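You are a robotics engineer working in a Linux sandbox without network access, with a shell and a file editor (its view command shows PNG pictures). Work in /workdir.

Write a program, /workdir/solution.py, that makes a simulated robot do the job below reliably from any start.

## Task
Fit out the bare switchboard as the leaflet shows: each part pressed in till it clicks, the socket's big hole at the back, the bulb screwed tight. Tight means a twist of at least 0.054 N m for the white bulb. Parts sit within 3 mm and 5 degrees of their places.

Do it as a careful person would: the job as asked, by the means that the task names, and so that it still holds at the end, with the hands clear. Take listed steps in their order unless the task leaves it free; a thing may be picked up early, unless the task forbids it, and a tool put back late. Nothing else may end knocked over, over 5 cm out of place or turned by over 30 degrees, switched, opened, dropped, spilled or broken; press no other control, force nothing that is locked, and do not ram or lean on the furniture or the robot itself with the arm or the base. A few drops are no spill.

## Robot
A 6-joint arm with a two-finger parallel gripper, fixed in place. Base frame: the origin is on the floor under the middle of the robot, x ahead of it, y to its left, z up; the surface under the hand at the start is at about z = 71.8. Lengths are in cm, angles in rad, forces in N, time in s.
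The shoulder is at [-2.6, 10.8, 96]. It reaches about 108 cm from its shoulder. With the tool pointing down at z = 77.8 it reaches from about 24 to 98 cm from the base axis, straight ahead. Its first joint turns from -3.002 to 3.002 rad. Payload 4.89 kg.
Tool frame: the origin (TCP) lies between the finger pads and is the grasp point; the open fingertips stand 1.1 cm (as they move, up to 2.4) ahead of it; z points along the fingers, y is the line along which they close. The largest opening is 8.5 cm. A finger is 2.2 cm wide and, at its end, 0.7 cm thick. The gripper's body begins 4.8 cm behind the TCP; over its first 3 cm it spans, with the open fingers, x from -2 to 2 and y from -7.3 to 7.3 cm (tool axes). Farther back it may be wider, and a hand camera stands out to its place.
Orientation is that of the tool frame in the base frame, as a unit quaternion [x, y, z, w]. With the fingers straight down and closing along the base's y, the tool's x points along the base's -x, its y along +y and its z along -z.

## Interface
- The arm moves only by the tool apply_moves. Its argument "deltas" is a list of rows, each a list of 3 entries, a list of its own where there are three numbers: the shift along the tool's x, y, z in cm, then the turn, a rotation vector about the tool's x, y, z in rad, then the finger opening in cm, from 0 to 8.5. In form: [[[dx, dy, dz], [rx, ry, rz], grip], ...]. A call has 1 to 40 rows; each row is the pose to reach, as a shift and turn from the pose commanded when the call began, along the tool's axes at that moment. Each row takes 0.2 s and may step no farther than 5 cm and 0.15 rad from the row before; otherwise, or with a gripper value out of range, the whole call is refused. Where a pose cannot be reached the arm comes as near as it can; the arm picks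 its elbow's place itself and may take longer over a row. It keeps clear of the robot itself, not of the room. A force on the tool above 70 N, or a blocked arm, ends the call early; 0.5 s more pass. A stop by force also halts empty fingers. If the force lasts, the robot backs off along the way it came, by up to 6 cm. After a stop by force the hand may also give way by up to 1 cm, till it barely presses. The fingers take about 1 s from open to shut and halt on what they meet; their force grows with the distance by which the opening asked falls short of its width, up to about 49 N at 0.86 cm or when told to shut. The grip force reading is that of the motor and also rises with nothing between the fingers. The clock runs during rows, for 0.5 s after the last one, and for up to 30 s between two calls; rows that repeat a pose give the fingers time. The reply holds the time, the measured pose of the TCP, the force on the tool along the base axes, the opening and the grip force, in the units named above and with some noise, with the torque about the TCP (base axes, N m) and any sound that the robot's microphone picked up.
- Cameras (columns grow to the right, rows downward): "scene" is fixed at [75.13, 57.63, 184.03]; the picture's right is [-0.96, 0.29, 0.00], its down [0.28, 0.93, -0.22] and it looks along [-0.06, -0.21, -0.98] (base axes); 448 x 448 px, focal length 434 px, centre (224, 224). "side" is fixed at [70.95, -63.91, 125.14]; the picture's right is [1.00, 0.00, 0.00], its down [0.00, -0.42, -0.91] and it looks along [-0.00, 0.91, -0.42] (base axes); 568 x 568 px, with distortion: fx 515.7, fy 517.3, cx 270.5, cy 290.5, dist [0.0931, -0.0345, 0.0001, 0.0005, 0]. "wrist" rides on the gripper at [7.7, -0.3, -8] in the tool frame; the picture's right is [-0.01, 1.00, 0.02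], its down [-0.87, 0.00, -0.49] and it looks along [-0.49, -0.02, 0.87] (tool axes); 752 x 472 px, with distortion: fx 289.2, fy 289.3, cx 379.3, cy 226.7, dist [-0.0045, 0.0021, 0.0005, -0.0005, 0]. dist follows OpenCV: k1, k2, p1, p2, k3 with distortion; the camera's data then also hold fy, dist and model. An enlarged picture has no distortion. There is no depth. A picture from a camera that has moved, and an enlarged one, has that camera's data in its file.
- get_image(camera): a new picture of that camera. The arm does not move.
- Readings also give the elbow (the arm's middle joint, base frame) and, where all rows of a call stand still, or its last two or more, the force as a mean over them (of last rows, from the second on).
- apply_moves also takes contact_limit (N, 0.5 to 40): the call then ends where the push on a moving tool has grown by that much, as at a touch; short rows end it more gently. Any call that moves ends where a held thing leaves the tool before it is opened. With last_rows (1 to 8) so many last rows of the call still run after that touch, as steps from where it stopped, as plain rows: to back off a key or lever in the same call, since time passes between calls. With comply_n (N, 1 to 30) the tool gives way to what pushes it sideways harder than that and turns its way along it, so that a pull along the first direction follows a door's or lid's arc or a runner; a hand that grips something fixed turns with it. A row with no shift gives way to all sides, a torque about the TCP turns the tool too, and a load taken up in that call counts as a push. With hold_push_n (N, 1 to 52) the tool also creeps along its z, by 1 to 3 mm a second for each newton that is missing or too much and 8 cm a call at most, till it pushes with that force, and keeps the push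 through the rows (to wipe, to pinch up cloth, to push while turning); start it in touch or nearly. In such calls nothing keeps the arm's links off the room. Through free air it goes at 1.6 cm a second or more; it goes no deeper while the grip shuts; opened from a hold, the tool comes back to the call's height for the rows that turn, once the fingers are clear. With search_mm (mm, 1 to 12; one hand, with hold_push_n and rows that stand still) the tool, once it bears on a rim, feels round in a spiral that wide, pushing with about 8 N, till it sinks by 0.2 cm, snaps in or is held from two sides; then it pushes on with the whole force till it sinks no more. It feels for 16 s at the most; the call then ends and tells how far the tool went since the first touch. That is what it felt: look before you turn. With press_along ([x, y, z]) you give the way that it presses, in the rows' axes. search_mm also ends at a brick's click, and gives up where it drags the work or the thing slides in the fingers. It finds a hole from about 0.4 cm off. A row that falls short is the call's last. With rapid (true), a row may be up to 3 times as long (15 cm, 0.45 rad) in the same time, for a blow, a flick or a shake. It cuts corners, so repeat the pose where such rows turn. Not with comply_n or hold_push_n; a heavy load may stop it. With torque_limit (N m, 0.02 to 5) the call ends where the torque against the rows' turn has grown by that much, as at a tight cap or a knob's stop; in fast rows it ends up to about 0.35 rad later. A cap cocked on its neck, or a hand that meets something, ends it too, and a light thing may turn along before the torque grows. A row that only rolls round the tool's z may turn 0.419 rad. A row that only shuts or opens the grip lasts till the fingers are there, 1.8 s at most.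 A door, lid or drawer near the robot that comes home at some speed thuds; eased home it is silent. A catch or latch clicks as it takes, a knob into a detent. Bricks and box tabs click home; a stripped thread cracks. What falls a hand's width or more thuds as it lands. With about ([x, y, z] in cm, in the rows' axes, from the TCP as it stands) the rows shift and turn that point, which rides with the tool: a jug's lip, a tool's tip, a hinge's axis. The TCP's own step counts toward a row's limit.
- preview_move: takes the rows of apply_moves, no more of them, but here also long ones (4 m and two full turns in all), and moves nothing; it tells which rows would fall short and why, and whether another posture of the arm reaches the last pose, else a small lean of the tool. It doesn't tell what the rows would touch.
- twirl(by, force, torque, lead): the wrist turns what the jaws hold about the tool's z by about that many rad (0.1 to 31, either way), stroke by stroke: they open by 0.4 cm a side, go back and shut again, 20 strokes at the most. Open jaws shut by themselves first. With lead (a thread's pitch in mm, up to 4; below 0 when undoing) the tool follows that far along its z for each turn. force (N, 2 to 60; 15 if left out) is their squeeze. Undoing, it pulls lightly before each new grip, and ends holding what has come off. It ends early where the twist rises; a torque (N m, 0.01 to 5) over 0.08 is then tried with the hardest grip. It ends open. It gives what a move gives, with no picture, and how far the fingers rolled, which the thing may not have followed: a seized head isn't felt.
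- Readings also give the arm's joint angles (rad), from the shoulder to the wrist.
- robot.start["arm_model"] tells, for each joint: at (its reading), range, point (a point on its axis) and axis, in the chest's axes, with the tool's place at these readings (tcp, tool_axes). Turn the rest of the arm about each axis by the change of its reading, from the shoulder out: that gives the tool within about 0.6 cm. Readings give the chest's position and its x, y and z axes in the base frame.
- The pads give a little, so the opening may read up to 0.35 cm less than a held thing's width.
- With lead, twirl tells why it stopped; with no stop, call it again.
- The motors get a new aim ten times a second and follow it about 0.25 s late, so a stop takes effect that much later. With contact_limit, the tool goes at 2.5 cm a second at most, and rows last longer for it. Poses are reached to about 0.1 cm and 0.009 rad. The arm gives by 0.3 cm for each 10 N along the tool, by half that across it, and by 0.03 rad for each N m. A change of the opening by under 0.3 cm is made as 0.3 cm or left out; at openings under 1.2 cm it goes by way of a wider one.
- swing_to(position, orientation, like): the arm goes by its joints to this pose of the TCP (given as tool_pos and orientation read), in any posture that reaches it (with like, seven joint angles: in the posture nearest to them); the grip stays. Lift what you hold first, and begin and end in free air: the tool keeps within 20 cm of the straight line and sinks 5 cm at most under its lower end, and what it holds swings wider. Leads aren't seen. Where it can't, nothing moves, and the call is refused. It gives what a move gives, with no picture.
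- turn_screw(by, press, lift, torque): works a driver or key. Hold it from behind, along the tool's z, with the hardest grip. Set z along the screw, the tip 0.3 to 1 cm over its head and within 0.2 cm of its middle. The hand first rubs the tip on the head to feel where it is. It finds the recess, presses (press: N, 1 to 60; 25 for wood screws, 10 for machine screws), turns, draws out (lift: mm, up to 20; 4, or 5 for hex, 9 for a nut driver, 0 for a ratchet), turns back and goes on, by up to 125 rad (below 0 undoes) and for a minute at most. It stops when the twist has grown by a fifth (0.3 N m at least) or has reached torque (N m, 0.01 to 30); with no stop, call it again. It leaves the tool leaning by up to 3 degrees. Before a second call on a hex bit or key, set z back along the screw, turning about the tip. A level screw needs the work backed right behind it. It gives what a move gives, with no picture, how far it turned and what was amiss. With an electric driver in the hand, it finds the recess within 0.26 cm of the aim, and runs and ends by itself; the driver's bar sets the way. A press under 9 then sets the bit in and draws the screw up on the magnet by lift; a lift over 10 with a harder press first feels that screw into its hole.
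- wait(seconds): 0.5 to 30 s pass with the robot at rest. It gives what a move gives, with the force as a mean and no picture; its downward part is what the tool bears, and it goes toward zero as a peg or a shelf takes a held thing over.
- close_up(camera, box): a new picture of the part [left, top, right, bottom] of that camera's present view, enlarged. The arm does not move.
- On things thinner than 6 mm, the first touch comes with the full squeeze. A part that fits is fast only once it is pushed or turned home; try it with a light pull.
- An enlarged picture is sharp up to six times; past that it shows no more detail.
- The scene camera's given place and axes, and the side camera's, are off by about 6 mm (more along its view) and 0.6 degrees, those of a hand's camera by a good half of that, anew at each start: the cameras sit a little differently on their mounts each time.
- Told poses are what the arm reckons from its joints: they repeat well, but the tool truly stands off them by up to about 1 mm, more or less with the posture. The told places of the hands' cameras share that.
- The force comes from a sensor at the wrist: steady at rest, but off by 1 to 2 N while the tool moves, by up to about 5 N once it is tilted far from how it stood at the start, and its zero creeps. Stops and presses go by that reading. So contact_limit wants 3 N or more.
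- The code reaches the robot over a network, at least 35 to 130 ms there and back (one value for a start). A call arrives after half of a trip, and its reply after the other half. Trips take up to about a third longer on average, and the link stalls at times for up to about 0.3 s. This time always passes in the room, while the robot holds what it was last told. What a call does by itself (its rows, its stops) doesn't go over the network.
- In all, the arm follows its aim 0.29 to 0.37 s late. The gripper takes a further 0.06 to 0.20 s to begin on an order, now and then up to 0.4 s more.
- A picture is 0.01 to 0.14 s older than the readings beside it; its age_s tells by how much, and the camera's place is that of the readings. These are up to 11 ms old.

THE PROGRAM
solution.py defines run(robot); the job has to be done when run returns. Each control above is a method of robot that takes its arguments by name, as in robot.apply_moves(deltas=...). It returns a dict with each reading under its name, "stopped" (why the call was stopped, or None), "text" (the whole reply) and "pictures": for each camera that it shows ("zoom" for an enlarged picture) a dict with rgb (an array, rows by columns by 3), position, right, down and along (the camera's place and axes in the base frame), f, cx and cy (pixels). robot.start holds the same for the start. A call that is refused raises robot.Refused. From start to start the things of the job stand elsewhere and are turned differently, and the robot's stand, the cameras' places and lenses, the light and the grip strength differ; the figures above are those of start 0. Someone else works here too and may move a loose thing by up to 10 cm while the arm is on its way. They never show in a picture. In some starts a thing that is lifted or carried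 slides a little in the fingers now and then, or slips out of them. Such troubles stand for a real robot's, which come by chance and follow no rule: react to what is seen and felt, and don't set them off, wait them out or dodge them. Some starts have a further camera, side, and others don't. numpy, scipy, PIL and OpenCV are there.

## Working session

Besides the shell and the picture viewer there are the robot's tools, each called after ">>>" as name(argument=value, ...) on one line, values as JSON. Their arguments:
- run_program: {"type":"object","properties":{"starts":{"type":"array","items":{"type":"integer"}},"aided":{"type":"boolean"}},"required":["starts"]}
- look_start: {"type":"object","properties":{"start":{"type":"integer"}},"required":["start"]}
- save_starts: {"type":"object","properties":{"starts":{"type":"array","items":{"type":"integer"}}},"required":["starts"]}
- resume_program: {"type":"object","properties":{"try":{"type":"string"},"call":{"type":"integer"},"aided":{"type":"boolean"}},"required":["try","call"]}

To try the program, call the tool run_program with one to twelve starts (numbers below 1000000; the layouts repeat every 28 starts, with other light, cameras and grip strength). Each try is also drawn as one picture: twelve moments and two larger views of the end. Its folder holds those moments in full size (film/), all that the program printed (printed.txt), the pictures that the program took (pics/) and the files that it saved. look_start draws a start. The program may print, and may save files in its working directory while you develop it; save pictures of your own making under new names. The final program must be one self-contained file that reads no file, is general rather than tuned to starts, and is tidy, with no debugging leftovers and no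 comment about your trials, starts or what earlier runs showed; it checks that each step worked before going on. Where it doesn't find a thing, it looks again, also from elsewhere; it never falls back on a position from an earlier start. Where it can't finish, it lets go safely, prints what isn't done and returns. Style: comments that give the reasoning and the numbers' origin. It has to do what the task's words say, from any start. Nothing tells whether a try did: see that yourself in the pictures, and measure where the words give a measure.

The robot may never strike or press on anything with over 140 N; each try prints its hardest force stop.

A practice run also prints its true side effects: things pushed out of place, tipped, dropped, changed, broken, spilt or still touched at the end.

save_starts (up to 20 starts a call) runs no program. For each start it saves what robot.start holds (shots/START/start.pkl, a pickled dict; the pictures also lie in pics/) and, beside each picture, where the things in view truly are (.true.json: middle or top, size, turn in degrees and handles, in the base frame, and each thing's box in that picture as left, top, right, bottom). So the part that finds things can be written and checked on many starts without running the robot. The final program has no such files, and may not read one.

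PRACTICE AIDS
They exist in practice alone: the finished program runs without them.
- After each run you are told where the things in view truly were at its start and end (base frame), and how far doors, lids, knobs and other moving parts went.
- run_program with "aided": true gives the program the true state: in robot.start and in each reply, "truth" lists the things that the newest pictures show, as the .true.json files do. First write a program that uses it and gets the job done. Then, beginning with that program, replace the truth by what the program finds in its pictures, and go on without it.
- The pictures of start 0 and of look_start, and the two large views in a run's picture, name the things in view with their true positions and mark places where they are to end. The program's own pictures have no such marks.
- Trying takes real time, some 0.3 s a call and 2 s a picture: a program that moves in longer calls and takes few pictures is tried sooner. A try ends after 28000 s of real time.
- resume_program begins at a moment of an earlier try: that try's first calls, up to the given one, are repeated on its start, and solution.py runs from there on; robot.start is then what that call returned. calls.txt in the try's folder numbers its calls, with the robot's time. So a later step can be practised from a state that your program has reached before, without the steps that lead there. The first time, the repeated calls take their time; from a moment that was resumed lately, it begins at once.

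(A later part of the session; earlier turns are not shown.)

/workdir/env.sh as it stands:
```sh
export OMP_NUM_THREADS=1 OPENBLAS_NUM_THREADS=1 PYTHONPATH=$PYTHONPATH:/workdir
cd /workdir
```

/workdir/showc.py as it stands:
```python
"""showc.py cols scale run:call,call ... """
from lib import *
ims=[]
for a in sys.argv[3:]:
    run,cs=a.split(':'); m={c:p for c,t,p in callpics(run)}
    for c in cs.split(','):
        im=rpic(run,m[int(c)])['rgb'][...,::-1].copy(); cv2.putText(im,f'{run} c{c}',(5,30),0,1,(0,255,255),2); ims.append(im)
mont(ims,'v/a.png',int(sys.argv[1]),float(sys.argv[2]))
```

>>> run_program(starts=[473,474,481,464,424,363,484,485,486,487,488,489])

```text
start 473: the program ran to its end; ended at 924 s after 508 calls; force stops 1, the hardest at 70 N; side effects: none; picture: runs/041_start473/film.png
truly, at the start (base frame, cm): bare switchboard middle [73.6, 44.1, 73.1], turned -37.0 degrees; bulb holder middle [39.0, 60.7, 74.0], turned -39.0 degrees; three-pin module middle [38.7, 76.2, 73.4], turned 162.0 degrees; china fuse base middle [44.0, 55.2, 73.2], turned -67.0 degrees; pilot lamp middle [47.6, 40.9, 72.1], turned -128.0 degrees; white switch middle [29.3, 56.9, 73.4], turned -128.0 degrees; white switch middle [42.9, 47.5, 73.4], turned 174.0 degrees; fan regulator middle [31.5, 64.6, 73.6], turned -118.0 degrees; red switch middle [50.1, 53.8, 73.4], turned 133.0 degrees; china fuse carrier middle [48.8, 63.2, 73.5], turned 140.0 degrees; regulator knob middle [52.3, 49.3, 72.9], turned -83.0 degrees; blue adaptor middle [42.6, 68.6, 73.7], turned -40.0 degrees; white bulb middle [54.7, 58.3, 75.6], turned 45.0 degrees
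truly, at the end (base frame, cm): bare switchboard middle [73.6, 44.1, 73.1], turned -37.0 degrees; bulb holder middle [68.7, 52.1, 75.9], turned -90.0 degrees; three-pin module middle [82.6, 41.7, 75.3], turned -37.0 degrees; china fuse base middle [74.0, 48.2, 75.1], turned -37.0 degrees; pilot lamp middle [77.8, 45.3, 75.2], turned 19.0 degrees; white switch middle [62.9, 47.0, 75.2], turned -37.0 degrees; white switch middle [66.9, 44.1, 75.2], turned 143.0 degrees; fan regulator middle [72.4, 39.9, 75.5], turned -127.0 degrees; red switch middle [78.1, 35.6, 75.2], turned -37.0 degrees; china fuse carrier middle [74.0, 48.2, 77.0], turned 143.0 degrees; regulator knob middle [72.4, 39.9, 77.2], turned -75.0 degrees; blue adaptor middle [82.8, 41.9, 77.2], turned -37.0 degrees; white bulb middle [68.7, 52.1, 80.0], turned -76.0 degrees; fittings board middle [41.1, 60.3, 72.0], turned -40.0 degrees
truly, parts that move: power key slides from 0 (shut) to 2 (open) mm: -0 at the start, -0 to -0 on the way, -0 at the end; matchbox tray slides from 0 (shut) to 39 (open) mm: 0 at the start, 0 to 0 on the way, 0 at the end; minus key slides from 0 (shut) to 2 (open) mm: -0 at the start, -0 to -0 on the way, -0 at the end; plus key slides from 0 (shut) to 2 (open) mm: -0 at the start, -0 to -0 on the way, -0 at the end
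Trying again: stopped on the way: stopped in row 7: the held thing left the tool; the commanded pose is now the measured one.
Looking for the red switch.
Each part has clicked in, and the bulb is tight.

start 474: the program ran to its end; ended at 1039 s after 560 calls; force stops 0; side effects: none; picture: runs/041_start474/film.png
truly, at the start (base frame, cm): bare switchboard middle [79.7, 35.7, 74.2], turned -57.0 degrees; bulb holder middle [50.8, 63.7, 75.0], turned 156.0 degrees; three-pin module middle [53.1, 80.0, 74.4], turned 11.0 degrees; china fuse base middle [58.6, 53.7, 74.3], turned -149.0 degrees; pilot lamp middle [50.1, 55.8, 74.1], turned 110.0 degrees; white switch middle [38.3, 69.5, 74.3], turned -103.0 degrees; white switch middle [53.1, 49.8, 74.5], turned 86.0 degrees; fan regulator middle [43.8, 75.1, 74.5], turned 114.0 degrees; red switch middle [54.5, 59.0, 74.5], turned 52.0 degrees; china fuse carrier middle [59.5, 41.1, 73.5], turned -58.0 degrees; regulator knob middle [45.1, 61.4, 74.0], turned 145.0 degrees; blue adaptor middle [58.2, 70.1, 74.8], turned -60.0 degrees; white bulb middle [68.9, 65.0, 74.1], turned 16.0 degrees
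truly, at the end (base frame, cm): bare switchboard middle [79.8, 35.7, 74.2], turned -57.0 degrees; bulb holder middle [78.2, 44.0, 76.7], turned 168.0 degrees; three-pin module middle [86.7, 30.7, 76.2], turned -57.0 degrees; china fuse base middle [81.4, 38.9, 76.0], turned 123.0 degrees; pilot lamp middle [83.7, 35.3, 76.1], turned -50.0 degrees; white switch middle [74.1, 37.7, 76.1], turned -57.0 degrees; white switch middle [71.7, 41.5, 76.1], turned 123.0 degrees; fan regulator middle [77.4, 32.5, 76.3], turned 33.0 degrees; red switch middle [80.9, 27.0, 76.1], turned 123.0 degrees; china fuse carrier middle [81.4, 38.9, 77.8], turned -57.0 degrees; regulator knob middle [77.4, 32.5, 77.9], turned 147.0 degrees; blue adaptor middle [86.8, 30.8, 77.9], turned -57.0 degrees; white bulb middle [78.2, 44.0, 80.5], turned 64.0 degrees
truly, parts that move: matchbox tray slides from 0 (shut) to 39 (open) mm: 0 at the start, 0 to 0 on the way, 0 at the end
Each part has clicked in, and the bulb is tight.

start 481: the program ran to its end; ended at 936 s after 497 calls; force stops 0; side effects: none; picture: runs/041_start481/film.png
truly, at the start (base frame, cm): bare switchboard middle [74.7, 42.6, 74.3], turned -47.0 degrees; bulb holder middle [35.3, 53.8, 75.2], turned 41.0 degrees; three-pin module middle [40.2, 76.4, 74.6], turned 170.0 degrees; china fuse base middle [48.4, 55.0, 74.4], turned 114.0 degrees; pilot lamp middle [41.2, 53.0, 74.5], turned 154.0 degrees; white switch middle [34.2, 61.9, 74.5], turned -7.0 degrees; white switch middle [44.6, 49.0, 74.5], turned 106.0 degrees; fan regulator middle [43.1, 60.5, 74.8], turned -135.0 degrees; red switch middle [55.1, 50.2, 74.5], turned 89.0 degrees; china fuse carrier middle [53.4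, 62.9, 74.7], turned 142.0 degrees; regulator knob middle [51.5, 43.0, 74.0], turned -121.0 degrees; blue adaptor middle [41.2, 68.2, 74.9], turned -38.0 degrees; white bulb middle [54.9, 71.2, 74.1], turned 176.0 degrees
truly, at the end (base frame, cm): bare switchboard middle [72.8, 38.4, 74.3], turned -41.0 degrees; bulb holder middle [68.5, 46.9, 77.0], turned -25.0 degrees; three-pin module middle [81.8, 35.3, 76.5], turned -41.0 degrees; china fuse base middle [73.6, 42.4, 76.3], turned 139.0 degrees; pilot lamp middle [77.2, 39.3, 76.4], turned 114.0 degrees; white switch middle [66.0, 38.8, 76.4], turned -41.0 degrees; white switch middle [62.3, 42.1, 76.4], turned 139.0 degrees; fan regulator middle [71.3, 34.2, 76.6], turned 139.0 degrees; red switch middle [76.7, 29.5, 76.4], turned 139.0 degrees; china fuse carrier middle [73.6, 42.4, 78.2], turned 139.0 degrees; regulator knob middle [71.3, 34.2, 78.4], turned -143.0 degrees; blue adaptor middle [81.9, 35.4, 78.4], turned -41.0 degrees; white bulb middle [68.5, 46.9, 81.3], turned -74.0 degrees; fittings board middle [45.6, 59.8, 73.1], turned -39.0 degrees
truly, parts that move: power key slides from 0 (shut) to 2 (open) mm: -0 at the start, -0 to -0 on the way, -0 at the end; matchbox tray slides from 0 (shut) to 35 (open) mm: 0 at the start, 0 to 0 on the way, 0 at the end
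Each part has clicked in, and the bulb is tight.

start 464: the program ran to its end; ended at 942 s after 532 calls; force stops 0; side effects: none; picture: runs/041_start464/film.png
truly, at the start (base frame, cm): bare switchboard middle [77.6, 44.5, 73.5], turned -35.0 degrees; bulb holder middle [42.4, 68.6, 74.3], turned 132.0 degrees; three-pin module middle [43.8, 50.4, 73.6], turned 143.0 degrees; china fuse base middle [42.9, 76.6, 73.2], turned 4.0 degrees; pilot lamp middle [66.4, 62.5, 72.7], turned -30.0 degrees; white switch middle [33.7, 62.3, 73.8], turned 140.0 degrees; white switch middle [50.9, 50.6, 73.8], turned 4.0 degrees; fan regulator middle [47.2, 62.7, 74.0], turned -90.0 degrees; red switch middle [56.6, 50.2, 73.8], turned -69.0 degrees; china fuse carrier middle [57.3, 61.9, 73.9], turned 135.0 degrees; regulator knob middle [52.4, 57.7, 73.3], turned -123.0 degrees; blue adaptor middle [56.3, 71.3, 73.4], turned -131.0 degrees; white bulb middle [62.2, 57.0, 75.8], turned -161.0 degrees; fittings board middle [50.1, 60.0, 72.5], turned -45.0 degrees
truly, at the end (base frame, cm): bare switchboard middle [77.6, 44.6, 73.5], turned -35.0 degrees; bulb holder middle [72.9, 51.6, 76.0], turned 104.0 degrees; three-pin module middle [85.9, 42.7, 75.5], turned -34.0 degrees; china fuse base middle [77.9, 48.2, 75.3], turned -35.0 degrees; pilot lamp middle [81.4, 45.8, 75.5], turned 43.0 degrees; white switch middle [71.5, 44.2, 75.5], turned 145.0 degrees; white switch middle [67.9, 46.8, 75.5], turned -34.0 degrees; fan regulator middle [76.7, 40.7, 75.7], turned -35.0 degrees; red switch middle [82.0, 37.0, 75.5], turned -35.0 degrees; china fuse carrier middle [77.9, 48.2, 77.1], turned 145.0 degrees; regulator knob middle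 [76.7, 40.7, 77.2], turned -142.0 degrees; blue adaptor middle [86.0, 42.8, 77.3], turned -34.0 degrees; white bulb middle [72.9, 51.6, 79.8], turned -4.0 degrees; fittings board middle [50.1, 60.0, 72.5], turned -45.0 degrees
truly, parts that move: power key slides from 0 (shut) to 2 (open) mm: -0 at the start, -0 to -0 on the way, -0 at the end; matchbox tray slides from 0 (shut) to 38 (open) mm: 0 at the start, 0 to 0 on the way, 0 at the end; minus key slides from 0 (shut) to 2 (open) mm: -0 at the start, -0 to -0 on the way, -0 at the end
Each part has clicked in, and the bulb is tight.

start 424: the program ran to its end; ended at 1436 s after 541 calls; force stops 0; side effects: sb carrier broken; picture: runs/041_start424/film.png
truly, at the start (base frame, cm): bare switchboard middle [79.2, 37.3, 74.5], turned -62.0 degrees; bulb holder middle [41.9, 58.0, 75.3], turned 62.0 degrees; three-pin module middle [49.4, 71.9, 74.1], turned -38.0 degrees; china fuse base middle [55.6, 41.9, 74.6], turned -167.0 degrees; pilot lamp middle [59.0, 62.1, 73.9], turned 20.0 degrees; white switch middle [34.9, 54.3, 74.8], turned -15.0 degrees; white switch middle [52.6, 49.0, 74.8], turned -142.0 degrees; fan regulator middle [49.5, 55.9, 75.0], turned -83.0 degrees; red switch middle [60.4, 44.6, 74.8], turned 66.0 degrees; china fuse carrier middle [45.6, 40.4, 73.8], turned -115.0 degrees; regulator knob middle [41.7, 68.2, 73.5], turned 140.0 degrees; blue adaptor middle [53.2, 61.0, 75.1], turned -40.0 degrees; white bulb middle [64.2, 51.5, 76.8], turned 126.0 degrees; fittings board middle [51.7, 53.4, 73.5], turned -40.0 degrees
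truly, at the end (base frame, cm): bare switchboard middle [79.2, 37.3, 74.5], turned -62.0 degrees; bulb holder middle [78.2, 45.8, 77.0], turned 14.0 degrees; three-pin module middle [85.8, 31.8, 76.5], turned -62.0 degrees; china fuse base middle [81.2, 40.5, 76.3], turned 118.0 degrees; pilot lamp middle [83.2, 36.7, 76.5], turned -60.0 degrees; white switch middle [73.6, 39.8, 76.5], turned -62.0 degrees; white switch middle [71.5, 43.7, 76.5], turned -62.0 degrees; fan regulator middle [76.6, 34.3, 76.7], turned -152.0 degrees; red switch middle [79.7, 28.5, 76.5], turned -62.0 degrees; china fuse carrier middle [2840.9, -1650.5, -5998.9], turned 57.0 degrees; regulator knob middle [41.7, 68.2, 73.5], turned 140.0 degrees; blue adaptor middle [53.2, 61.0, 75.1], turned -40.0 degrees; white bulb middle [64.2, 51.5, 76.8], turned 126.0 degrees
truly, parts that move: power key slides from 0 (shut) to 2 (open) mm: -0 at the start, -0 to -0 on the way, -0 at the end; matchbox tray slides from 0 (shut) to 34 (open) mm: 0 at the start, 0 to 0 on the way, 0 at the end; minus key slides from 0 (shut) to 2 (open) mm: -0 at the start, -0 to -0 on the way, -0 at the end; brass gas spindle turns from 0 (shut) to 160 (open) degrees: 0 at the start, 0 to 0 on the way, 0 at the end; plus key slides from 0 (shut) to 2 (open) mm: -0 at the start, -0 to -0 on the way, -0 at the end; black gas knob turns from 0 (shut) to 160 (open) degrees: 0 at the start, 0 to 0 on the way, 0 at the end
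Trying again: the fuse carrier has slipped out of the fingers.
Looking for the fuse carrier.
Looking for the fuse carrier.
Looking for the fuse carrier.
Giving up: the fuse carrier is nowhere to be seen.
Not done: the fuse carrier is not fitted; the knob is not fitted; the adaptor is not fitted; the bulb is not fitted.

start 363: the program ran to its end; ended at 976 s after 546 calls; force stops 0; side effects: none; picture: runs/041_start363/film.png
truly, at the start (base frame, cm): bare switchboard middle [69.0, 33.4, 74.7], turned -34.0 degrees; bulb holder middle [41.1, 72.8, 75.6], turned 75.0 degrees; three-pin module middle [44.7, 66.0, 75.0], turned -102.0 degrees; china fuse base middle [53.6, 49.9, 74.8], turned 63.0 degrees; pilot lamp middle [37.2, 63.0, 74.6], turned 150.0 degrees; white switch middle [34.2, 70.5, 75.0], turned 55.0 degrees; white switch middle [45.8, 46.9, 75.0], turned 76.0 degrees; fan regulator middle [48.0, 77.0, 75.2], turned 72.0 degrees; red switch middle [43.2, 57.5, 75.0], turned 157.0 degrees; china fuse carrier middle [54.6, 62.1, 75.1], turned 118.0 degrees; regulator knob middle [29.0, 67.3, 73.7], turned 42.0 degrees; blue adaptor middle [51.0, 69.3, 75.3], turned -62.0 degrees; white bulb middle [63.3, 59.9, 75.0], turned 83.0 degrees; fittings board middle [46.6, 62.4, 73.6], turned -62.0 degrees
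truly, at the end (base frame, cm): bare switchboard middle [69.0, 33.4, 74.7], turned -34.0 degrees; bulb holder middle [63.8, 41.0, 77.4], turned 71.0 degrees; three-pin module middle [78.0, 31.5, 76.8], turned -34.0 degrees; china fuse base middle [69.2, 37.4, 76.6], turned 146.0 degrees; pilot lamp middle [73.1, 34.8, 76.8], turned -17.0 degrees; white switch middle [58.4, 35.6, 76.8], turned -34.0 degrees; white switch middle [62.4, 33.0, 76.8], turned 146.0 degrees; fan regulator middle [68.0, 29.2, 77.0], turned 147.0 degrees; red switch middle [73.9, 25.3, 76.8], turned 146.0 degrees; china fuse carrier middle [69.2, 37.4, 78.5], turned 146.0 degrees; regulator knob middle [68.0, 29.2, 78.7], turned 27.0 degrees; blue adaptor middle [78.1, 31.7, 78.7], turned -34.0 degrees; white bulb middle [63.8, 40.9, 81.5], turned 153.0 degrees; fittings board middle [46.6, 62.4, 73.6], turned -62.0 degrees
truly, parts that move: matchbox tray slides from 0 (shut) to 35 (open) mm: 0 at the start, 0 to 0 on the way, 0 at the end
Trying again: the regulator has slipped out of the fingers.
Looking for the regulator.
Trying again: the knob is no longer where it was.
Each part has clicked in, and the bulb is tight.

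start 484: the program ran to its end; ended at 961 s after 542 calls; force stops 0; side effects: none; picture: runs/041_start484/film.png
truly, at the start (base frame, cm): bare switchboard middle [75.1, 49.2, 73.4], turned -39.0 degrees; bulb holder middle [36.3, 74.0, 74.2], turned -126.0 degrees; three-pin module middle [40.6, 80.5, 73.7], turned -149.0 degrees; china fuse base middle [47.5, 61.5, 73.5], turned 55.0 degrees; pilot lamp middle [31.1, 65.5, 72.7], turned -162.0 degrees; white switch middle [36.6, 61.8, 73.6], turned 24.0 degrees; white switch middle [48.8, 51.8, 73.6], turned -14.0 degrees; fan regulator middle [40.3, 67.2, 73.8], turned 70.0 degrees; red switch middle [53.3, 58.6, 73.6], turned 121.0 degrees; china fuse carrier middle [50.2, 82.6, 72.6], turned -174.0 degrees; regulator knob middle [44.0, 55.8, 73.1], turned -130.0 degrees; blue adaptor middle [47.0, 74.9, 73.9], turned -52.0 degrees; white bulb middle [56.7, 64.0, 75.6], turned 174.0 degrees; fittings board middle [44.5, 67.6, 72.3], turned -48.0 degrees
truly, at the end (base frame, cm): bare switchboard middle [75.1, 49.2, 73.4], turned -39.0 degrees; bulb holder middle [70.9, 56.7, 75.9], turned -174.0 degrees; three-pin module middle [83.4, 46.7, 75.4], turned -39.0 degrees; china fuse base middle [75.7, 52.9, 75.2], turned 141.0 degrees; pilot lamp middle [79.0, 50.2, 75.3], turned -55.0 degrees; white switch middle [65.4, 52.2, 75.3], turned -39.0 degrees; white switch middle [68.9, 49.4, 75.3], turned -39.0 degrees; fan regulator middle [73.9, 45.4, 75.5], turned 141.0 degrees; red switch middle [79.0, 41.2, 75.3], turned 141.0 degrees; china fuse carrier middle [75.7, 52.9, 77.0], turned -39.0 degrees; regulator knob middle [73.9, 45.4, 77.1], turned -138.0 degrees; blue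 adaptor middle [83.5, 46.8, 77.2], turned -39.0 degrees; white bulb middle [70.9, 56.8, 79.7], turned 96.0 degrees
truly, parts that move: matchbox tray slides from 0 (shut) to 37 (open) mm: 0 at the start, 0 to 0 on the way, 0 at the end; minus key slides from 0 (shut) to 2 (open) mm: -0 at the start, -0 to -0 on the way, -0 at the end
Each part has clicked in, and the bulb is tight.

start 485: the program ran to its end; ended at 965 s after 540 calls; force stops 0; side effects: none; picture: runs/041_start485/film.png
truly, at the start (base frame, cm): bare switchboard middle [70.1, 42.5, 74.0], turned 44.0 degrees; bulb holder middle [45.3, 61.9, 74.9], turned -62.0 degrees; three-pin module middle [45.5, 79.7, 74.3], turned 180.0 degrees; china fuse base middle [49.3, 57.2, 74.1], turned 104.0 degrees; pilot lamp middle [38.7, 56.3, 73.8], turned 2.0 degrees; white switch middle [33.0, 67.7, 74.2], turned 143.0 degrees; white switch middle [48.6, 47.5, 74.2], turned 105.0 degrees; fan regulator middle [39.2, 72.1, 74.5], turned -29.0 degrees; red switch middle [56.0, 53.5, 74.2], turned 121.0 degrees; china fuse carrier middle [56.3, 63.8, 74.4], turned 130.0 degrees; regulator knob middle [34.0, 62.2, 73.7], turned -5.0 degrees; blue adaptor middle [50.9, 70.4, 74.6], turned -50.0 degrees; white bulb middle [61.5, 57.7, 76.5], turned -141.0 degrees
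truly, at the end (base frame, cm): bare switchboard middle [70.1, 42.5, 74.0], turned 44.0 degrees; bulb holder middle [61.0, 38.9, 76.8], turned -78.0 degrees; three-pin module middle [74.1, 51.4, 76.2], turned 44.0 degrees; china fuse base middle [66.1, 43.6, 76.0], turned 44.0 degrees; pilot lamp middle [69.6, 47.0, 76.2], turned 109.0 degrees; white switch middle [69.0, 35.6, 76.2], turned 44.0 degrees; white switch middle [65.3, 32.1, 76.2], turned 44.0 degrees; fan regulator middle [74.2, 40.5, 76.4], turned 44.0 degrees; red switch middle [79.6, 45.7, 76.2], turned 44.0 degrees; china fuse carrier middle [66.1, 43.7, 78.1], turned 44.0 degrees; regulator knob middle [74.2, 40.5, 78.2], turned -61.0 degrees; blue adaptor middle [74.0, 51.5, 78.2], turned 44.0 degrees; white bulb middle [61.0, 38.9, 81.2], turned 1.0 degrees
truly, parts that move: matchbox tray slides from 0 (shut) to 33 (open) mm: 0 at the start, 0 to 0 on the way, 0 at the end
Trying again: the fuse carrier met something on its way to the seat.
Trying again: the fuse carrier met something on its way to the seat.
Trying again: the fuse carrier met something on its way to the seat.
Trying again: stopped on the way: stopped in row 11: the held thing left the tool; the commanded pose is now the measured one.
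Looking for the fuse carrier.
Each part has clicked in, and the bulb is tight.

start 486: the program ran to its end; ended at 1019 s after 559 calls; force stops 0; side effects: none; picture: runs/041_start486/film.png
truly, at the start (base frame, cm): bare switchboard middle [82.2, 34.0, 74.3], turned -55.0 degrees; bulb holder middle [48.7, 66.4, 75.2], turned -150.0 degrees; three-pin module middle [38.4, 59.4, 74.4], turned 100.0 degrees; china fuse base middle [55.9, 46.9, 74.4], turned 79.0 degrees; pilot lamp middle [60.3, 40.8, 74.2], turned 106.0 degrees; white switch middle [41.6, 51.4, 74.6], turned -28.0 degrees; white switch middle [57.1, 38.2, 74.6], turned 121.0 degrees; fan regulator middle [52.5, 52.5, 74.8], turned 106.0 degrees; red switch middle [64.5, 42.3, 74.6], turned 40.0 degrees; china fuse carrier middle [50.2, 44.4, 74.3], turned -169.0 degrees; regulator knob middle [46.1, 50.8, 74.1], turned 43.0 degrees; blue adaptor middle [60.7, 63.4, 74.1], turned -135.0 degrees; white bulb middle [65.9, 61.9, 74.2], turned -68.0 degrees; fittings board middle [53.9, 52.1, 73.2], turned -43.0 degrees
truly, at the end (base frame, cm): bare switchboard middle [82.2, 34.1, 74.3], turned -55.0 degrees; bulb holder middle [80.3, 42.7, 76.9], turned 163.0 degrees; three-pin module middle [89.6, 29.2, 76.4], turned -55.0 degrees; china fuse base middle [83.9, 37.5, 76.2], turned 125.0 degrees; pilot lamp middle [86.4, 33.9, 76.3], turned -110.0 degrees; white switch middle [73.5, 39.8, 76.3], turned -55.0 degrees; white switch middle [76.2, 36.0, 76.3], turned 125.0 degrees; fan regulator middle [79.9, 30.7, 76.6], turned 35.0 degrees; red switch middle [83.7, 25.1, 76.3], turned -55.0 degrees; china fuse carrier middle [83.9, 37.5, 78.0], turned -56.0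 degrees; regulator knob middle [79.9, 30.7, 78.2], turned -20.0 degrees; blue adaptor middle [89.7, 29.2, 78.2], turned -56.0 degrees; white bulb middle [80.3, 42.7, 80.9], turned -173.0 degrees; fittings board middle [53.9, 52.1, 73.2], turned -43.0 degrees
truly, parts that move: matchbox tray slides from 0 (shut) to 35 (open) mm: 0 at the start, 0 to 0 on the way, 0 at the end
Looking for the knob.
Each part has clicked in, and the bulb is tight.

start 487: the program ran to its end; ended at 899 s after 528 calls; force stops 0; side effects: none; picture: runs/041_start487/film.png
truly, at the start (base frame, cm): bare switchboard middle [77.8, 38.1, 73.6], turned -48.0 degrees; bulb holder middle [50.9, 72.0, 74.5], turned -158.0 degrees; three-pin module middle [55.6, 80.4, 73.7], turned -118.0 degrees; china fuse base middle [61.5, 52.2, 73.8], turned 123.0 degrees; pilot lamp middle [52.9, 53.6, 73.5], turned 126.0 degrees; white switch middle [44.0, 68.8, 73.9], turned 125.0 degrees; white switch middle [55.9, 47.2, 73.9], turned -16.0 degrees; fan regulator middle [51.3, 63.7, 74.1], turned -156.0 degrees; red switch middle [58.6, 57.8, 73.9], turned 144.0 degrees; china fuse carrier middle [59.2, 41.8, 72.9], turned -7.0 degrees; regulator knob middle [48.3, 56.9, 73.4], turned -177.0 degrees; blue adaptor middle [60.1, 68.4, 74.2], turned -61.0 degrees; white bulb middle [69.5, 68.3, 73.5], turned -95.0 degrees
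truly, at the end (base frame, cm): bare switchboard middle [77.8, 38.1, 73.6], turned -48.0 degrees; bulb holder middle [74.7, 46.4, 76.2], turned -150.0 degrees; three-pin module middle [85.8, 34.1, 75.7], turned -48.0 degrees; china fuse base middle [79.0, 41.7, 75.5], turned 132.0 degrees; pilot lamp middle [82.0, 38.4, 75.7], turned 104.0 degrees; white switch middle [68.4, 42.7, 75.7], turned 132.0 degrees; white switch middle [71.5, 39.2, 75.7], turned -48.0 degrees; fan regulator middle [75.9, 34.4, 75.9], turned 132.0 degrees; red switch middle [80.4, 29.3, 75.7], turned 132.0 degrees; china fuse carrier middle [79.0, 41.7, 77.4], turned -48.0 degrees; regulator knob middle [75.9, 34.4, 77.5], turned 119.0 degrees; blue adaptor middle [85.9, 34.2, 77.6], turned -48.0 degrees; white bulb middle [74.7, 46.4, 80.2], turned -123.0 degrees
truly, parts that move: matchbox tray slides from 0 (shut) to 37 (open) mm: 0 at the start, 0 to 0 on the way, 0 at the end
Each part has clicked in, and the bulb is tight.

start 488: the program ran to its end; ended at 973 s after 550 calls; force stops 0; side effects: none; picture: runs/041_start488/film.png
truly, at the start (base frame, cm): bare switchboard middle [70.7, 48.4, 73.4], turned -36.0 degrees; bulb holder middle [45.0, 73.9, 74.3], turned -55.0 degrees; three-pin module middle [44.7, 90.5, 73.5], turned 4.0 degrees; china fuse base middle [55.4, 66.9, 73.5], turned 31.0 degrees; pilot lamp middle [53.3, 54.4, 72.5], turned -91.0 degrees; white switch middle [33.0, 74.3, 73.7], turned -107.0 degrees; white switch middle [50.2, 58.9, 73.7], turned 163.0 degrees; fan regulator middle [34.7, 82.2, 73.9], turned 88.0 degrees; red switch middle [48.4, 68.9, 73.7], turned 149.0 degrees; china fuse carrier middle [39.1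, 71.7, 73.4], turned 37.0 degrees; regulator knob middle [43.7, 63.8, 73.2], turned -149.0 degrees; blue adaptor middle [47.7, 81.1, 74.0], turned -40.0 degrees; white bulb middle [59.1, 71.2, 75.8], turned 142.0 degrees
truly, at the end (base frame, cm): bare switchboard middle [70.7, 48.4, 73.4], turned -36.0 degrees; bulb holder middle [66.0, 55.9, 76.0], turned -46.0 degrees; three-pin module middle [79.4, 46.2, 75.5], turned -36.0 degrees; china fuse base middle [71.1, 52.2, 75.3], turned -36.0 degrees; pilot lamp middle [74.7, 49.6, 75.4], turned 134.0 degrees; white switch middle [64.4, 48.2, 75.4], turned -36.0 degrees; white switch middle [60.6, 50.9, 75.4], turned 144.0 degrees; fan regulator middle [69.7, 44.4, 75.7], turned 54.0 degrees; red switch middle [75.2, 40.4, 75.4], turned 144.0 degrees; china fuse carrier middle [71.1, 52.2, 77.1], turned -36.0 degrees; regulator knob middle [69.7, 44.4, 77.3], turned -137.0 degrees; blue adaptor middle [79.5, 46.4, 77.3], turned -35.0 degrees; white bulb middle [66.0, 55.9, 80.0], turned -122.0 degrees
truly, parts that move: matchbox tray slides from 0 (shut) to 34 (open) mm: 0 at the start, 0 to 0 on the way, 0 at the end
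Each part has clicked in, and the bulb is tight.

start 489: the program ran to its end; ended at 912 s after 515 calls; force stops 0; side effects: none; picture: runs/041_start489/film.png
truly, at the start (base frame, cm): bare switchboard middle [75.0, 41.3, 74.3], turned -141.0 degrees; bulb holder middle [50.8, 72.1, 75.2], turned -11.0 degrees; three-pin module middle [56.0, 80.7, 74.6], turned 120.0 degrees; china fuse base middle [57.0, 59.5, 74.4], turned 100.0 degrees; pilot lamp middle [44.7, 55.3, 73.7], turned -156.0 degrees; white switch middle [39.4, 67.5, 74.6], turned -164.0 degrees; white switch middle [56.5, 46.3, 74.6], turned -89.0 degrees; fan regulator middle [55.3, 65.5, 74.8], turned -179.0 degrees; red switch middle [60.3, 54.5, 74.6], turned 122.0 degrees; china fuse carrier middle [65.1, 63.6, 74.7], turned 124.0 degrees; regulator knob middle [44.3, 61.0, 74.0], turned -177.0 degrees; blue adaptor middle [60.4, 70.8, 74.9], turned -53.0 degrees; white bulb middle [69.6, 56.8, 76.9], turned 93.0 degrees
truly, at the end (base frame, cm): bare switchboard middle [74.4, 41.2, 74.3], turned -141.0 degrees; bulb holder middle [83.8, 44.2, 77.2], turned -34.0 degrees; three-pin module middle [69.6, 32.6, 76.6], turned -141.0 degrees; china fuse base middle [78.4, 39.7, 76.4], turned 39.0 degrees; pilot lamp middle [74.5, 36.6, 76.5], turned 108.0 degrees; white switch middle [76.0, 48.1, 76.5], turned 39.0 degrees; white switch middle [80.0, 51.4, 76.5], turned -141.0 degrees; fan regulator middle [70.4, 43.6, 76.8], turned -141.0 degrees; red switch middle [64.5, 38.8, 76.5], turned 39.0 degrees; china fuse carrier middle [78.4, 39.7, 78.4], turned 39.0 degrees; regulator knob middle [70.4, 43.6, 78.6], turned 162.0 degrees; blue adaptor middle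 [69.7, 32.4, 78.6], turned -141.0 degrees; white bulb middle [83.8, 44.2, 81.6], turned -44.0 degrees
truly, parts that move: matchbox tray slides from 0 (shut) to 37 (open) mm: 0 at the start, 0 to 0 on the way, 0 at the end; plus key slides from 0 (shut) to 2 (open) mm: -0 at the start, -0 to -0 on the way, -0 at the end; power key slides from 0 (shut) to 2 (open) mm: -0 at the start, -0 to -0 on the way, -0 at the end
Each part has clicked in, and the bulb is tight.
```

```bash
cd /workdir && . ./env.sh; for r in 424 485; do echo == $r; n=$(grep -n "== fuse carrier" runs/041_start$r/log.txt | cut -d: -f1); sed -n "$n,$((n+(r==424?24:62)))p" runs/041_start$r/log.txt | cut -c1-170; done; grep -B3 -A7 "stop:.*force" runs/041_start473/log.txt | cut -c1-150; grep -c "heard: pop" runs/041*/log.txt
```

```text
== 424
382 == fuse carrier 613.0 83.11
386     seen [('fuse carrier', 0.9, 110)] 2
386     plan False 4.62 [62.08 48.  ] 4.51 5.71
388     last look 0.9 [-0.04 -0.08  0.  ]
391     grip 4.51 4.48 16.4 [-0.25  0.17 -0.15]
392     weight -1.33
393     stop: stopped in row 3: the held thing left the tool; the commanded pose is now the measured one
393     heard: crash 639.8
393 !! Trying again: the fuse carrier has slipped out of the fingers.
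397     board 0.92 [0.02 0.01 0.01]
397 !! Looking for the fuse carrier.
399     board 0.91 [-0.01 -0.    0.01]
403     seen [] 2
407     seen [] 3
411     seen [('adaptor', 0.99, 0), ('bulb', 0.95, 0)] 3
415     seen [('fuse carrier', 0.76, 67)] 3
419     seen [] 4
419 !! Looking for the fuse carrier.
421     board 0.91 [ 0.   -0.    0.04]
423 tray 0.91 [51.78 53.48 72.6 ] -0.7
425 tray 0.9 [51.79 53.5  72.58] -0.7
429     seen [('adaptor', 0.99, 0), ('bulb', 0.95, 0), ('knob', 0.72, 0)] 4
433     seen [] 5
437     seen [('adaptor', 0.97, 0)] 5
441     seen [('bulb', 0.95, 0)] 5
== 485
344 == fuse carrier 588.8 107.39
348     seen [('fuse carrier', 0.79, 0), ('adaptor', 0.98, 0)] 11
348     plan True 0.61 [0. 0.] 4.27 5.47
350     last look 0.87 [-0.03  0.08 -0.  ]
353     grip 4.27 4.23 18.9 [ 0.28 -0.65  1.29]
354     weight -1.08
356     held 0.88 0.88 [0.04 0.   0.02] [ 0.  -0.1 -0. ]
358     held 0.09 0.4 [-0.49 -0.   -0.79] [-0.   0.3  0. ]
359     board 0.86 [0.04 0.04 0.01]
360 !! Trying again: the fuse carrier met something on its way to the seat.
364     board 0.81 [-0.01 -0.01  0.02]
365     held 0.43 0.43 [-0. -0. -0.] [-0.  0.  0.]
367     held 0.34 0.34 [0. 0. 0.] [-0. -0.  0.]
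368     board 0.84 [-0.01 -0.02  0.03]
369 !! Trying again: the fuse carrier met something on its way to the seat.
373     board 0.83 [-0.    0.02  0.  ]
374     held 0.4 0.4 [-0. -0. -0.] [ 0.  0. -0.]
376     held 0.02 0.52 [0.11 0.   0.16] [ 0.  -0.1 -0. ]
377     board 0.83 [ 0.02 -0.    0.03]
378 !! Trying again: the fuse carrier met something on its way to the seat.
382     board 0.82 [-0.    0.01  0.01]
383     held 0.36 0.36 [-0. -0. -0.] [-0.  0.  0.]
385     held 0.41 0.52 [ 0.3  -0.01  1.38] [ 0. -0. -0.]
387     set down [ 0.03 -0.01 -0.14] 0.0 0.16
387     eased [-0.02  0.45  0.89]
394     seen [('fuse carrier', 0.78, 0)] 11
394     plan True 0.34 [0. 0.] 1.49 2.69
396     last look 0.81 [ 0.01 -0.01  0.  ]
399     grip 1.49 1.48 18.7 [0.71 0.04 0.33]
400     weight -0.91
402     held 0.73 0.73 [ 0.03 -0.03  0.01] [-0. -0. -0.]
403     stop: stopped in row 11: the held thing left the tool; the commanded pose is now the measured one
403 !! Trying again: stopped on the way: stopped in row 11: the held thing left the tool; the commanded pose is now the measured one.
407     board 0.9 [-0.01 -0.03  0.04]
407 !! Looking for the fuse carrier.
409     board 0.91 [0.02 0.02 0.02]
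413     seen [('fuse carrier', 0.87, 46)] 11
417     seen [('fuse carrier', 0.86, 47)] 11
417     plan True 1.75 [34.57 12.  ] 1.49 2.69
419     last look 0.94 [-0.03 -0.06  0.  ]
422     grip 1.49 1.51 19.0 [0.33 0.5  0.67]
423     weight -1.02
425     held 0.68 0.68 [ 0.03 -0.02  0.01] [-0. -0. -0.]
427     held 0.84 0.84 [ 0.03 -0.    0.01] [-0.  0.  0.]
428     board 0.87 [-0.01  0.    0.01]
431     touch 1.0 [-0.03  0.02] 11.97
432     light push 0.55
433     heard: snap 741.7
433     push 20 0.05 [-3.52 -2.69 15.13] None
435     eased [-0.25 -0.29  0.82]
435     eased [-0.25 -0.29  0.82]
442     board 0.86 [0.02 0.   0.02]
442     seated 0.5 [-0.01  0.01  0.08] [ 0. -0.  0.]
442 == knob 753.4 147.24
446     seen [('knob', 0.98, 0)] 11
446     plan True 0.04 [0. 0.] 2.97 4.17
448     last look 0.99 [0.01 0.02 0.  ]
451     grip 2.97 2.91 18.5 [0.09 0.36 0.22]
452     weight -0.72
454     held 0.95 0.95 [ 0.01 -0.02 -0.  ] [0. 0. 0.]
457     held 0.94 0.94 [-0.02 -0.01 -0.01] [ 0. -0.  0.]
458     board 0.81 [-0.   -0.02  0.03]
461     touch 0.1 [0.04 0.03] 0.01
58     touch 1.14 [0.05 0.04] 0.03
59     light push 1.07
60     push 20 0.49 [-2.78 -2.21 14.16] None
61     stop: stopped in row 5: the force on the tool passed its limit at 70 N (the readings are from after the stop); the c
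61     heard: snap 122.8
61     push 28 0.0 [0.05 0.1  2.27] stopped in row 5: the force on the tool passed its limit at 70 N (the readings are from after the stop); the comma
61     eased [0.05 0.1  2.27]
61     eased [0.05 0.1  2.27]
68     board 0.85 [ 0.02 -0.01  0.  ]
68     seated 0.96 [ 0.   -0.    0.02] [0. 0. 0.]
68 == socket 131.0 33.87
runs/041_start363/log.txt:0
runs/041_start424/log.txt:0
runs/041_start464/log.txt:0
runs/041_start473/log.txt:0
runs/041_start474/log.txt:0
runs/041_start481/log.txt:0
runs/041_start484/log.txt:0
runs/041_start485/log.txt:0
runs/041_start486/log.txt:0
runs/041_start487/log.txt:0
runs/041_start488/log.txt:0
runs/041_start489/log.txt:0
```

```bash
cd /workdir && . ./env.sh && python3 showc.py 4 0.6 041_start424:384,386,388,415 041_start485:356,358,365,367,376,383,385,402
```

```text
(no output)
```

View /workdir/v/a.png

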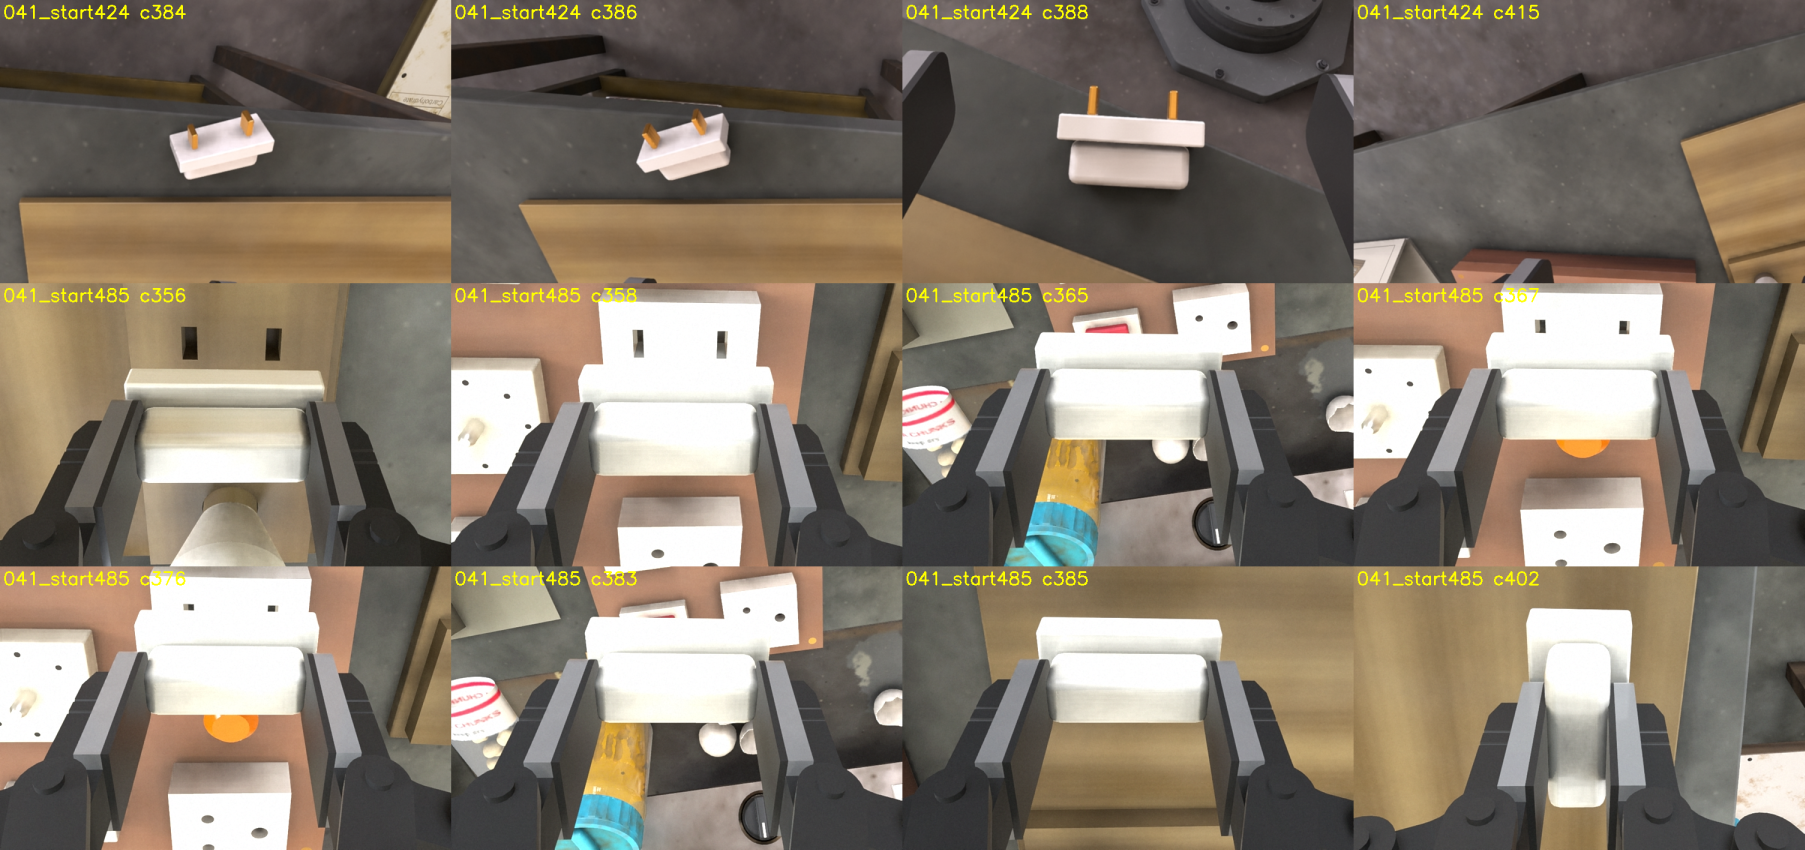

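```bash
cd /workdir && cat src/60_plan.py
```

```text
# ------------------------------------------------------------------ choosing grasps


Grasp = collections.namedtuple("Grasp", "pose width cost")  # the tool's pose in the part's frame
Target = collections.namedtuple("Target", "pose cost slack")  # a pose for the part; how far short of it will do
Plan = collections.namedtuple("Plan", "cost frame grasp opening target")  # frame: the part's pose that the grasp is for


@functools.lru_cache(None)
def grasps(name, scale):
    """All ways to grip a part: each pair of faces, pitched about the closing axis, at many places on the pads.
    A grasp costs less the more of the faces it covers, and the farther the part may slide without leaving the pads."""
    kind, shape, found = KINDS[name], part_shape(name, scale), []
    # The bulb is taken by its cap only where its glass is hemmed in. The adaptor's second grip lies 1 cm
    # off the middle of its pins, so that a push cants them.
    rank_cost = {"bulb": 2, "adaptor": 1.2}.get(name, 0.15)
    for rank, (axis, width, middle, size) in enumerate(kind["grips"]):
        width, y = width * scale, Y if axis is None else axis
        up = X if y is Z else Z
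        square = np.column_stack([np.cross(up, y), y, -up])
        face = grid(np.linspace(-0.5, 0.5, 21), [0], np.linspace(-0.5, 0.5, 21)) * [size[0], 0, size[1]] * scale
        hand = np.vstack(hand_points(round(width + 0.2, 1)))
        hand = hand[norm(hand, axis=1) < 8]
        for pitch, aside, depth in grid(np.radians(range(-180, 180, 6)), (0, 0.4, -0.4, 0.7, -0.7),
                                        (-0.3, 0, 0.2, 0.3, 0.4, 0.6, 0.8, 1.1)):
            pads = face @ turn(Y * pitch) + [aside, 0, -depth]  # the faces, from the middle of the fingertips
            inside = np.minimum(PAD_WIDTH / 2 - abs(pads[:, 0]), -pads[:, 2])
            if inside.max() < 0.45:
                continue
            held = face[inside > 0]
            cost = (1 - min(1, norm(np.ptp(held, axis=0) * [0.4, 0, 1]) / 1.4) + 0.6 * abs(held[:, 0].mean())
                    + 3 * (PAD_WIDTH / 2 - inside.max()) + 0.3 * abs(aside) + rank_cost * rank)
            for flip in (0,) if axis is None else (0, np.pi):
                T = (pose(square @ turn(Z * flip) @ turn(Y * pitch), middle * scale)
                     @ pose(place=(-aside, 0, depth - tip_reach(width))))
                if shape.distance(apply(T, hand)).min() > 0.03:
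                    found.append(Grasp(T, width, cost))
    return found


@functools.lru_cache(None)
def flanks(name):
    """The part's axes that point up when it lies still on a side: the middle of its bulk is then over a face."""
    shape = part_shape(name, 1.0)
    hulls = [ConvexHull(corners) for corners in shape.solids]
    middle = np.average([(hull.min_bound + hull.max_bound) / 2 for hull in hulls], 0, [hull.volume for hull in hulls])
    planes = np.unique(ConvexHull(shape.corners).equations.round(4), axis=0)
    depths = -planes @ np.r_[middle, 1]
    ups = []
    for i in np.argsort(depths):
        down = planes[i, :3]
        feet = middle + depths[i] * down + np.outer((-0.06, 0.06), unit(Z - down[2] * down))
        if abs(down[2]) < 0.6 and (feet @ planes[:, :3].T + planes[:, 3]).max() < 0.002:
            ways = [-down] if KINDS[name]["folds"] else [side * norm(down[:2]) * X - down[2] * Z for side in (1, -1)]
            ups += [way for way in ways if all(way @ up < 0.8 for up in ups)]
    return ups


def frames(part):
    """The part's pose; for a round part, that turned about its axis in steps from where its y is level."""
    if part.kind["folds"]:
        return [part.pose]
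    z = part.pose[:3, 2]
    y = unit(np.cross(z, Z if abs(z[2]) < 0.99 else X))
    R = np.column_stack([np.cross(y, z), y, z])
    return [pose(R @ turn(Z * spin), part.pose[:3, 3]) for spin in np.radians(range(0, 360, 15))]


def lean(T):
    """How far a tool pose is from pointing straight down."""
    return np.arccos(np.clip(-T[..., 2, 2], -1, 1))


class Planner:
    """Weighs grasps and targets against the arm's reach and the things in the way. margin is the room
    that the hand has to spare as it grips; closing, if given, is the way along which the fingers are to close."""

    MOST_LEAN = 1.4

    def __init__(self, arm, ground, margin=0.0, closing=None):
        self.arm, self.ground, self.margin, self.closing = arm, ground, margin, closing

    def strain(self, T):
        """The cost of a posture; infinite unless the arm can also come down to it from 4 cm above."""
        arm = self.arm
        if not (arm.reaches(T) and arm.reaches(shifted(T, 4 * Z), 0.2)) or self.ground.arm_gap(arm.links(T)) < 0:
            return np.inf
        q = arm.joints(T)
        return 0.08 * q[6] ** 2 + 8 * max(0, abs(q[6]) - 2.75) + 2 * max(0, 0.5 - q[3])

    def pick(self, T, width):
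        """(cost, opening) for gripping with the tool at T: the wider the fingers can open, the better."""
        if self.ground.hand_gap(T, width) >= self.margin:
            for cost, more in ((0, 1.6), (0.25, 1.0), (1.0, 0.5)):
                if all(self.ground.hand_gap(T, width + share * more) >= self.margin for share in (1, 0.5)):
                    return cost + self.strain(T), width + max(0.4, 0.75 * more)
        return np.inf, None

    def place(self, hold, width, targets, lean_cost, worst=np.inf):
        """The (cost, target) that suits best for a part gripped with the tool at hold in its frame."""
        best = worst, None
        tools = np.reshape([target.pose for target in targets], (-1, 4, 4)) @ hold
        least = np.where(lean(tools) < self.MOST_LEAN,
                         [target.cost for target in targets] + lean_cost * lean(tools), np.inf)
        for i in np.argsort(least):
            if least[i] >= best[0]:
                break
            short = -min(self.ground.hand_gap(tools[i], width + more) for more in (0, 0.7))
            if short <= targets[i].slack:
                cost = least[i] + self.strain(tools[i]) + (0.5 + 0.5 * short if short > 0 else 0)
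                best = min(best, (cost, targets[i]), key=lambda item: item[0])
        return best if best[1] else (np.inf, None)

    def plans(self, part, poses, targets, lean_cost, worst, within=0.0):
        """For each of these poses of the part, the best Plan to bring it to one of the targets; but only those
        within so much of the cheapest. The likeliest grasps are weighed first, so that most need not be."""
        if not (poses and targets):
            return []
        options, best, placings = grasps(part.name, part.scale), {}, {}
        fingers = np.array([grasp.pose[:3, 2] for grasp in options])
        leans = np.arccos(np.clip(-np.array(poses)[:, 2, :3] @ fingers.T, -1, 1))
        first = np.where(leans < self.MOST_LEAN, [grasp.cost for grasp in options] + leans * (0.5 + leans), np.inf)
        if self.closing is not None:
            closings = np.array(poses)[:, :3, :3] @ np.array([grasp.pose[:3, 1] for grasp in options]).T
            first[abs(self.closing @ closings) < 0.7] = np.inf
        leans = np.arccos(np.clip(-fingers @ np.array([target.pose[2, :3] for target in targets]).T, -1, 1))
        then = np.where(leans < self.MOST_LEAN, [target.cost for target in targets] + lean_cost * leans, np.inf).min(1)
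        pairs = np.argwhere(first + then < worst)
        for k, i in pairs[np.argsort((first + then)[tuple(pairs.T)])]:
            grasp, bound = options[i], min(worst, best[k].cost if k in best else worst) - first[k, i] - 0.05
            if then[i] < bound:
                cost, opening = self.pick(poses[k] @ grasp.pose, grasp.width)
                if cost + then[i] < bound and i not in placings:
                    then[i], placings[i] = self.place(grasp.pose, grasp.width, targets, lean_cost, worst - first[k, i])
                if cost + then[i] < bound:
                    best[k] = Plan(first[k, i] + cost + then[i], poses[k], grasp, opening, placings[i])
                    worst = min(worst, best[k].cost + within)
        return sorted((plan for plan in best.values() if plan.cost <= worst), key=lambda plan: plan.cost)

    def plan(self, part, targets, lean_cost, worst=12.0):
        """The best Plan to bring a part from where it is to one of the targets, or None."""
        return next(iter(self.plans(part, frames(part), targets, lean_cost, worst)), None)
```

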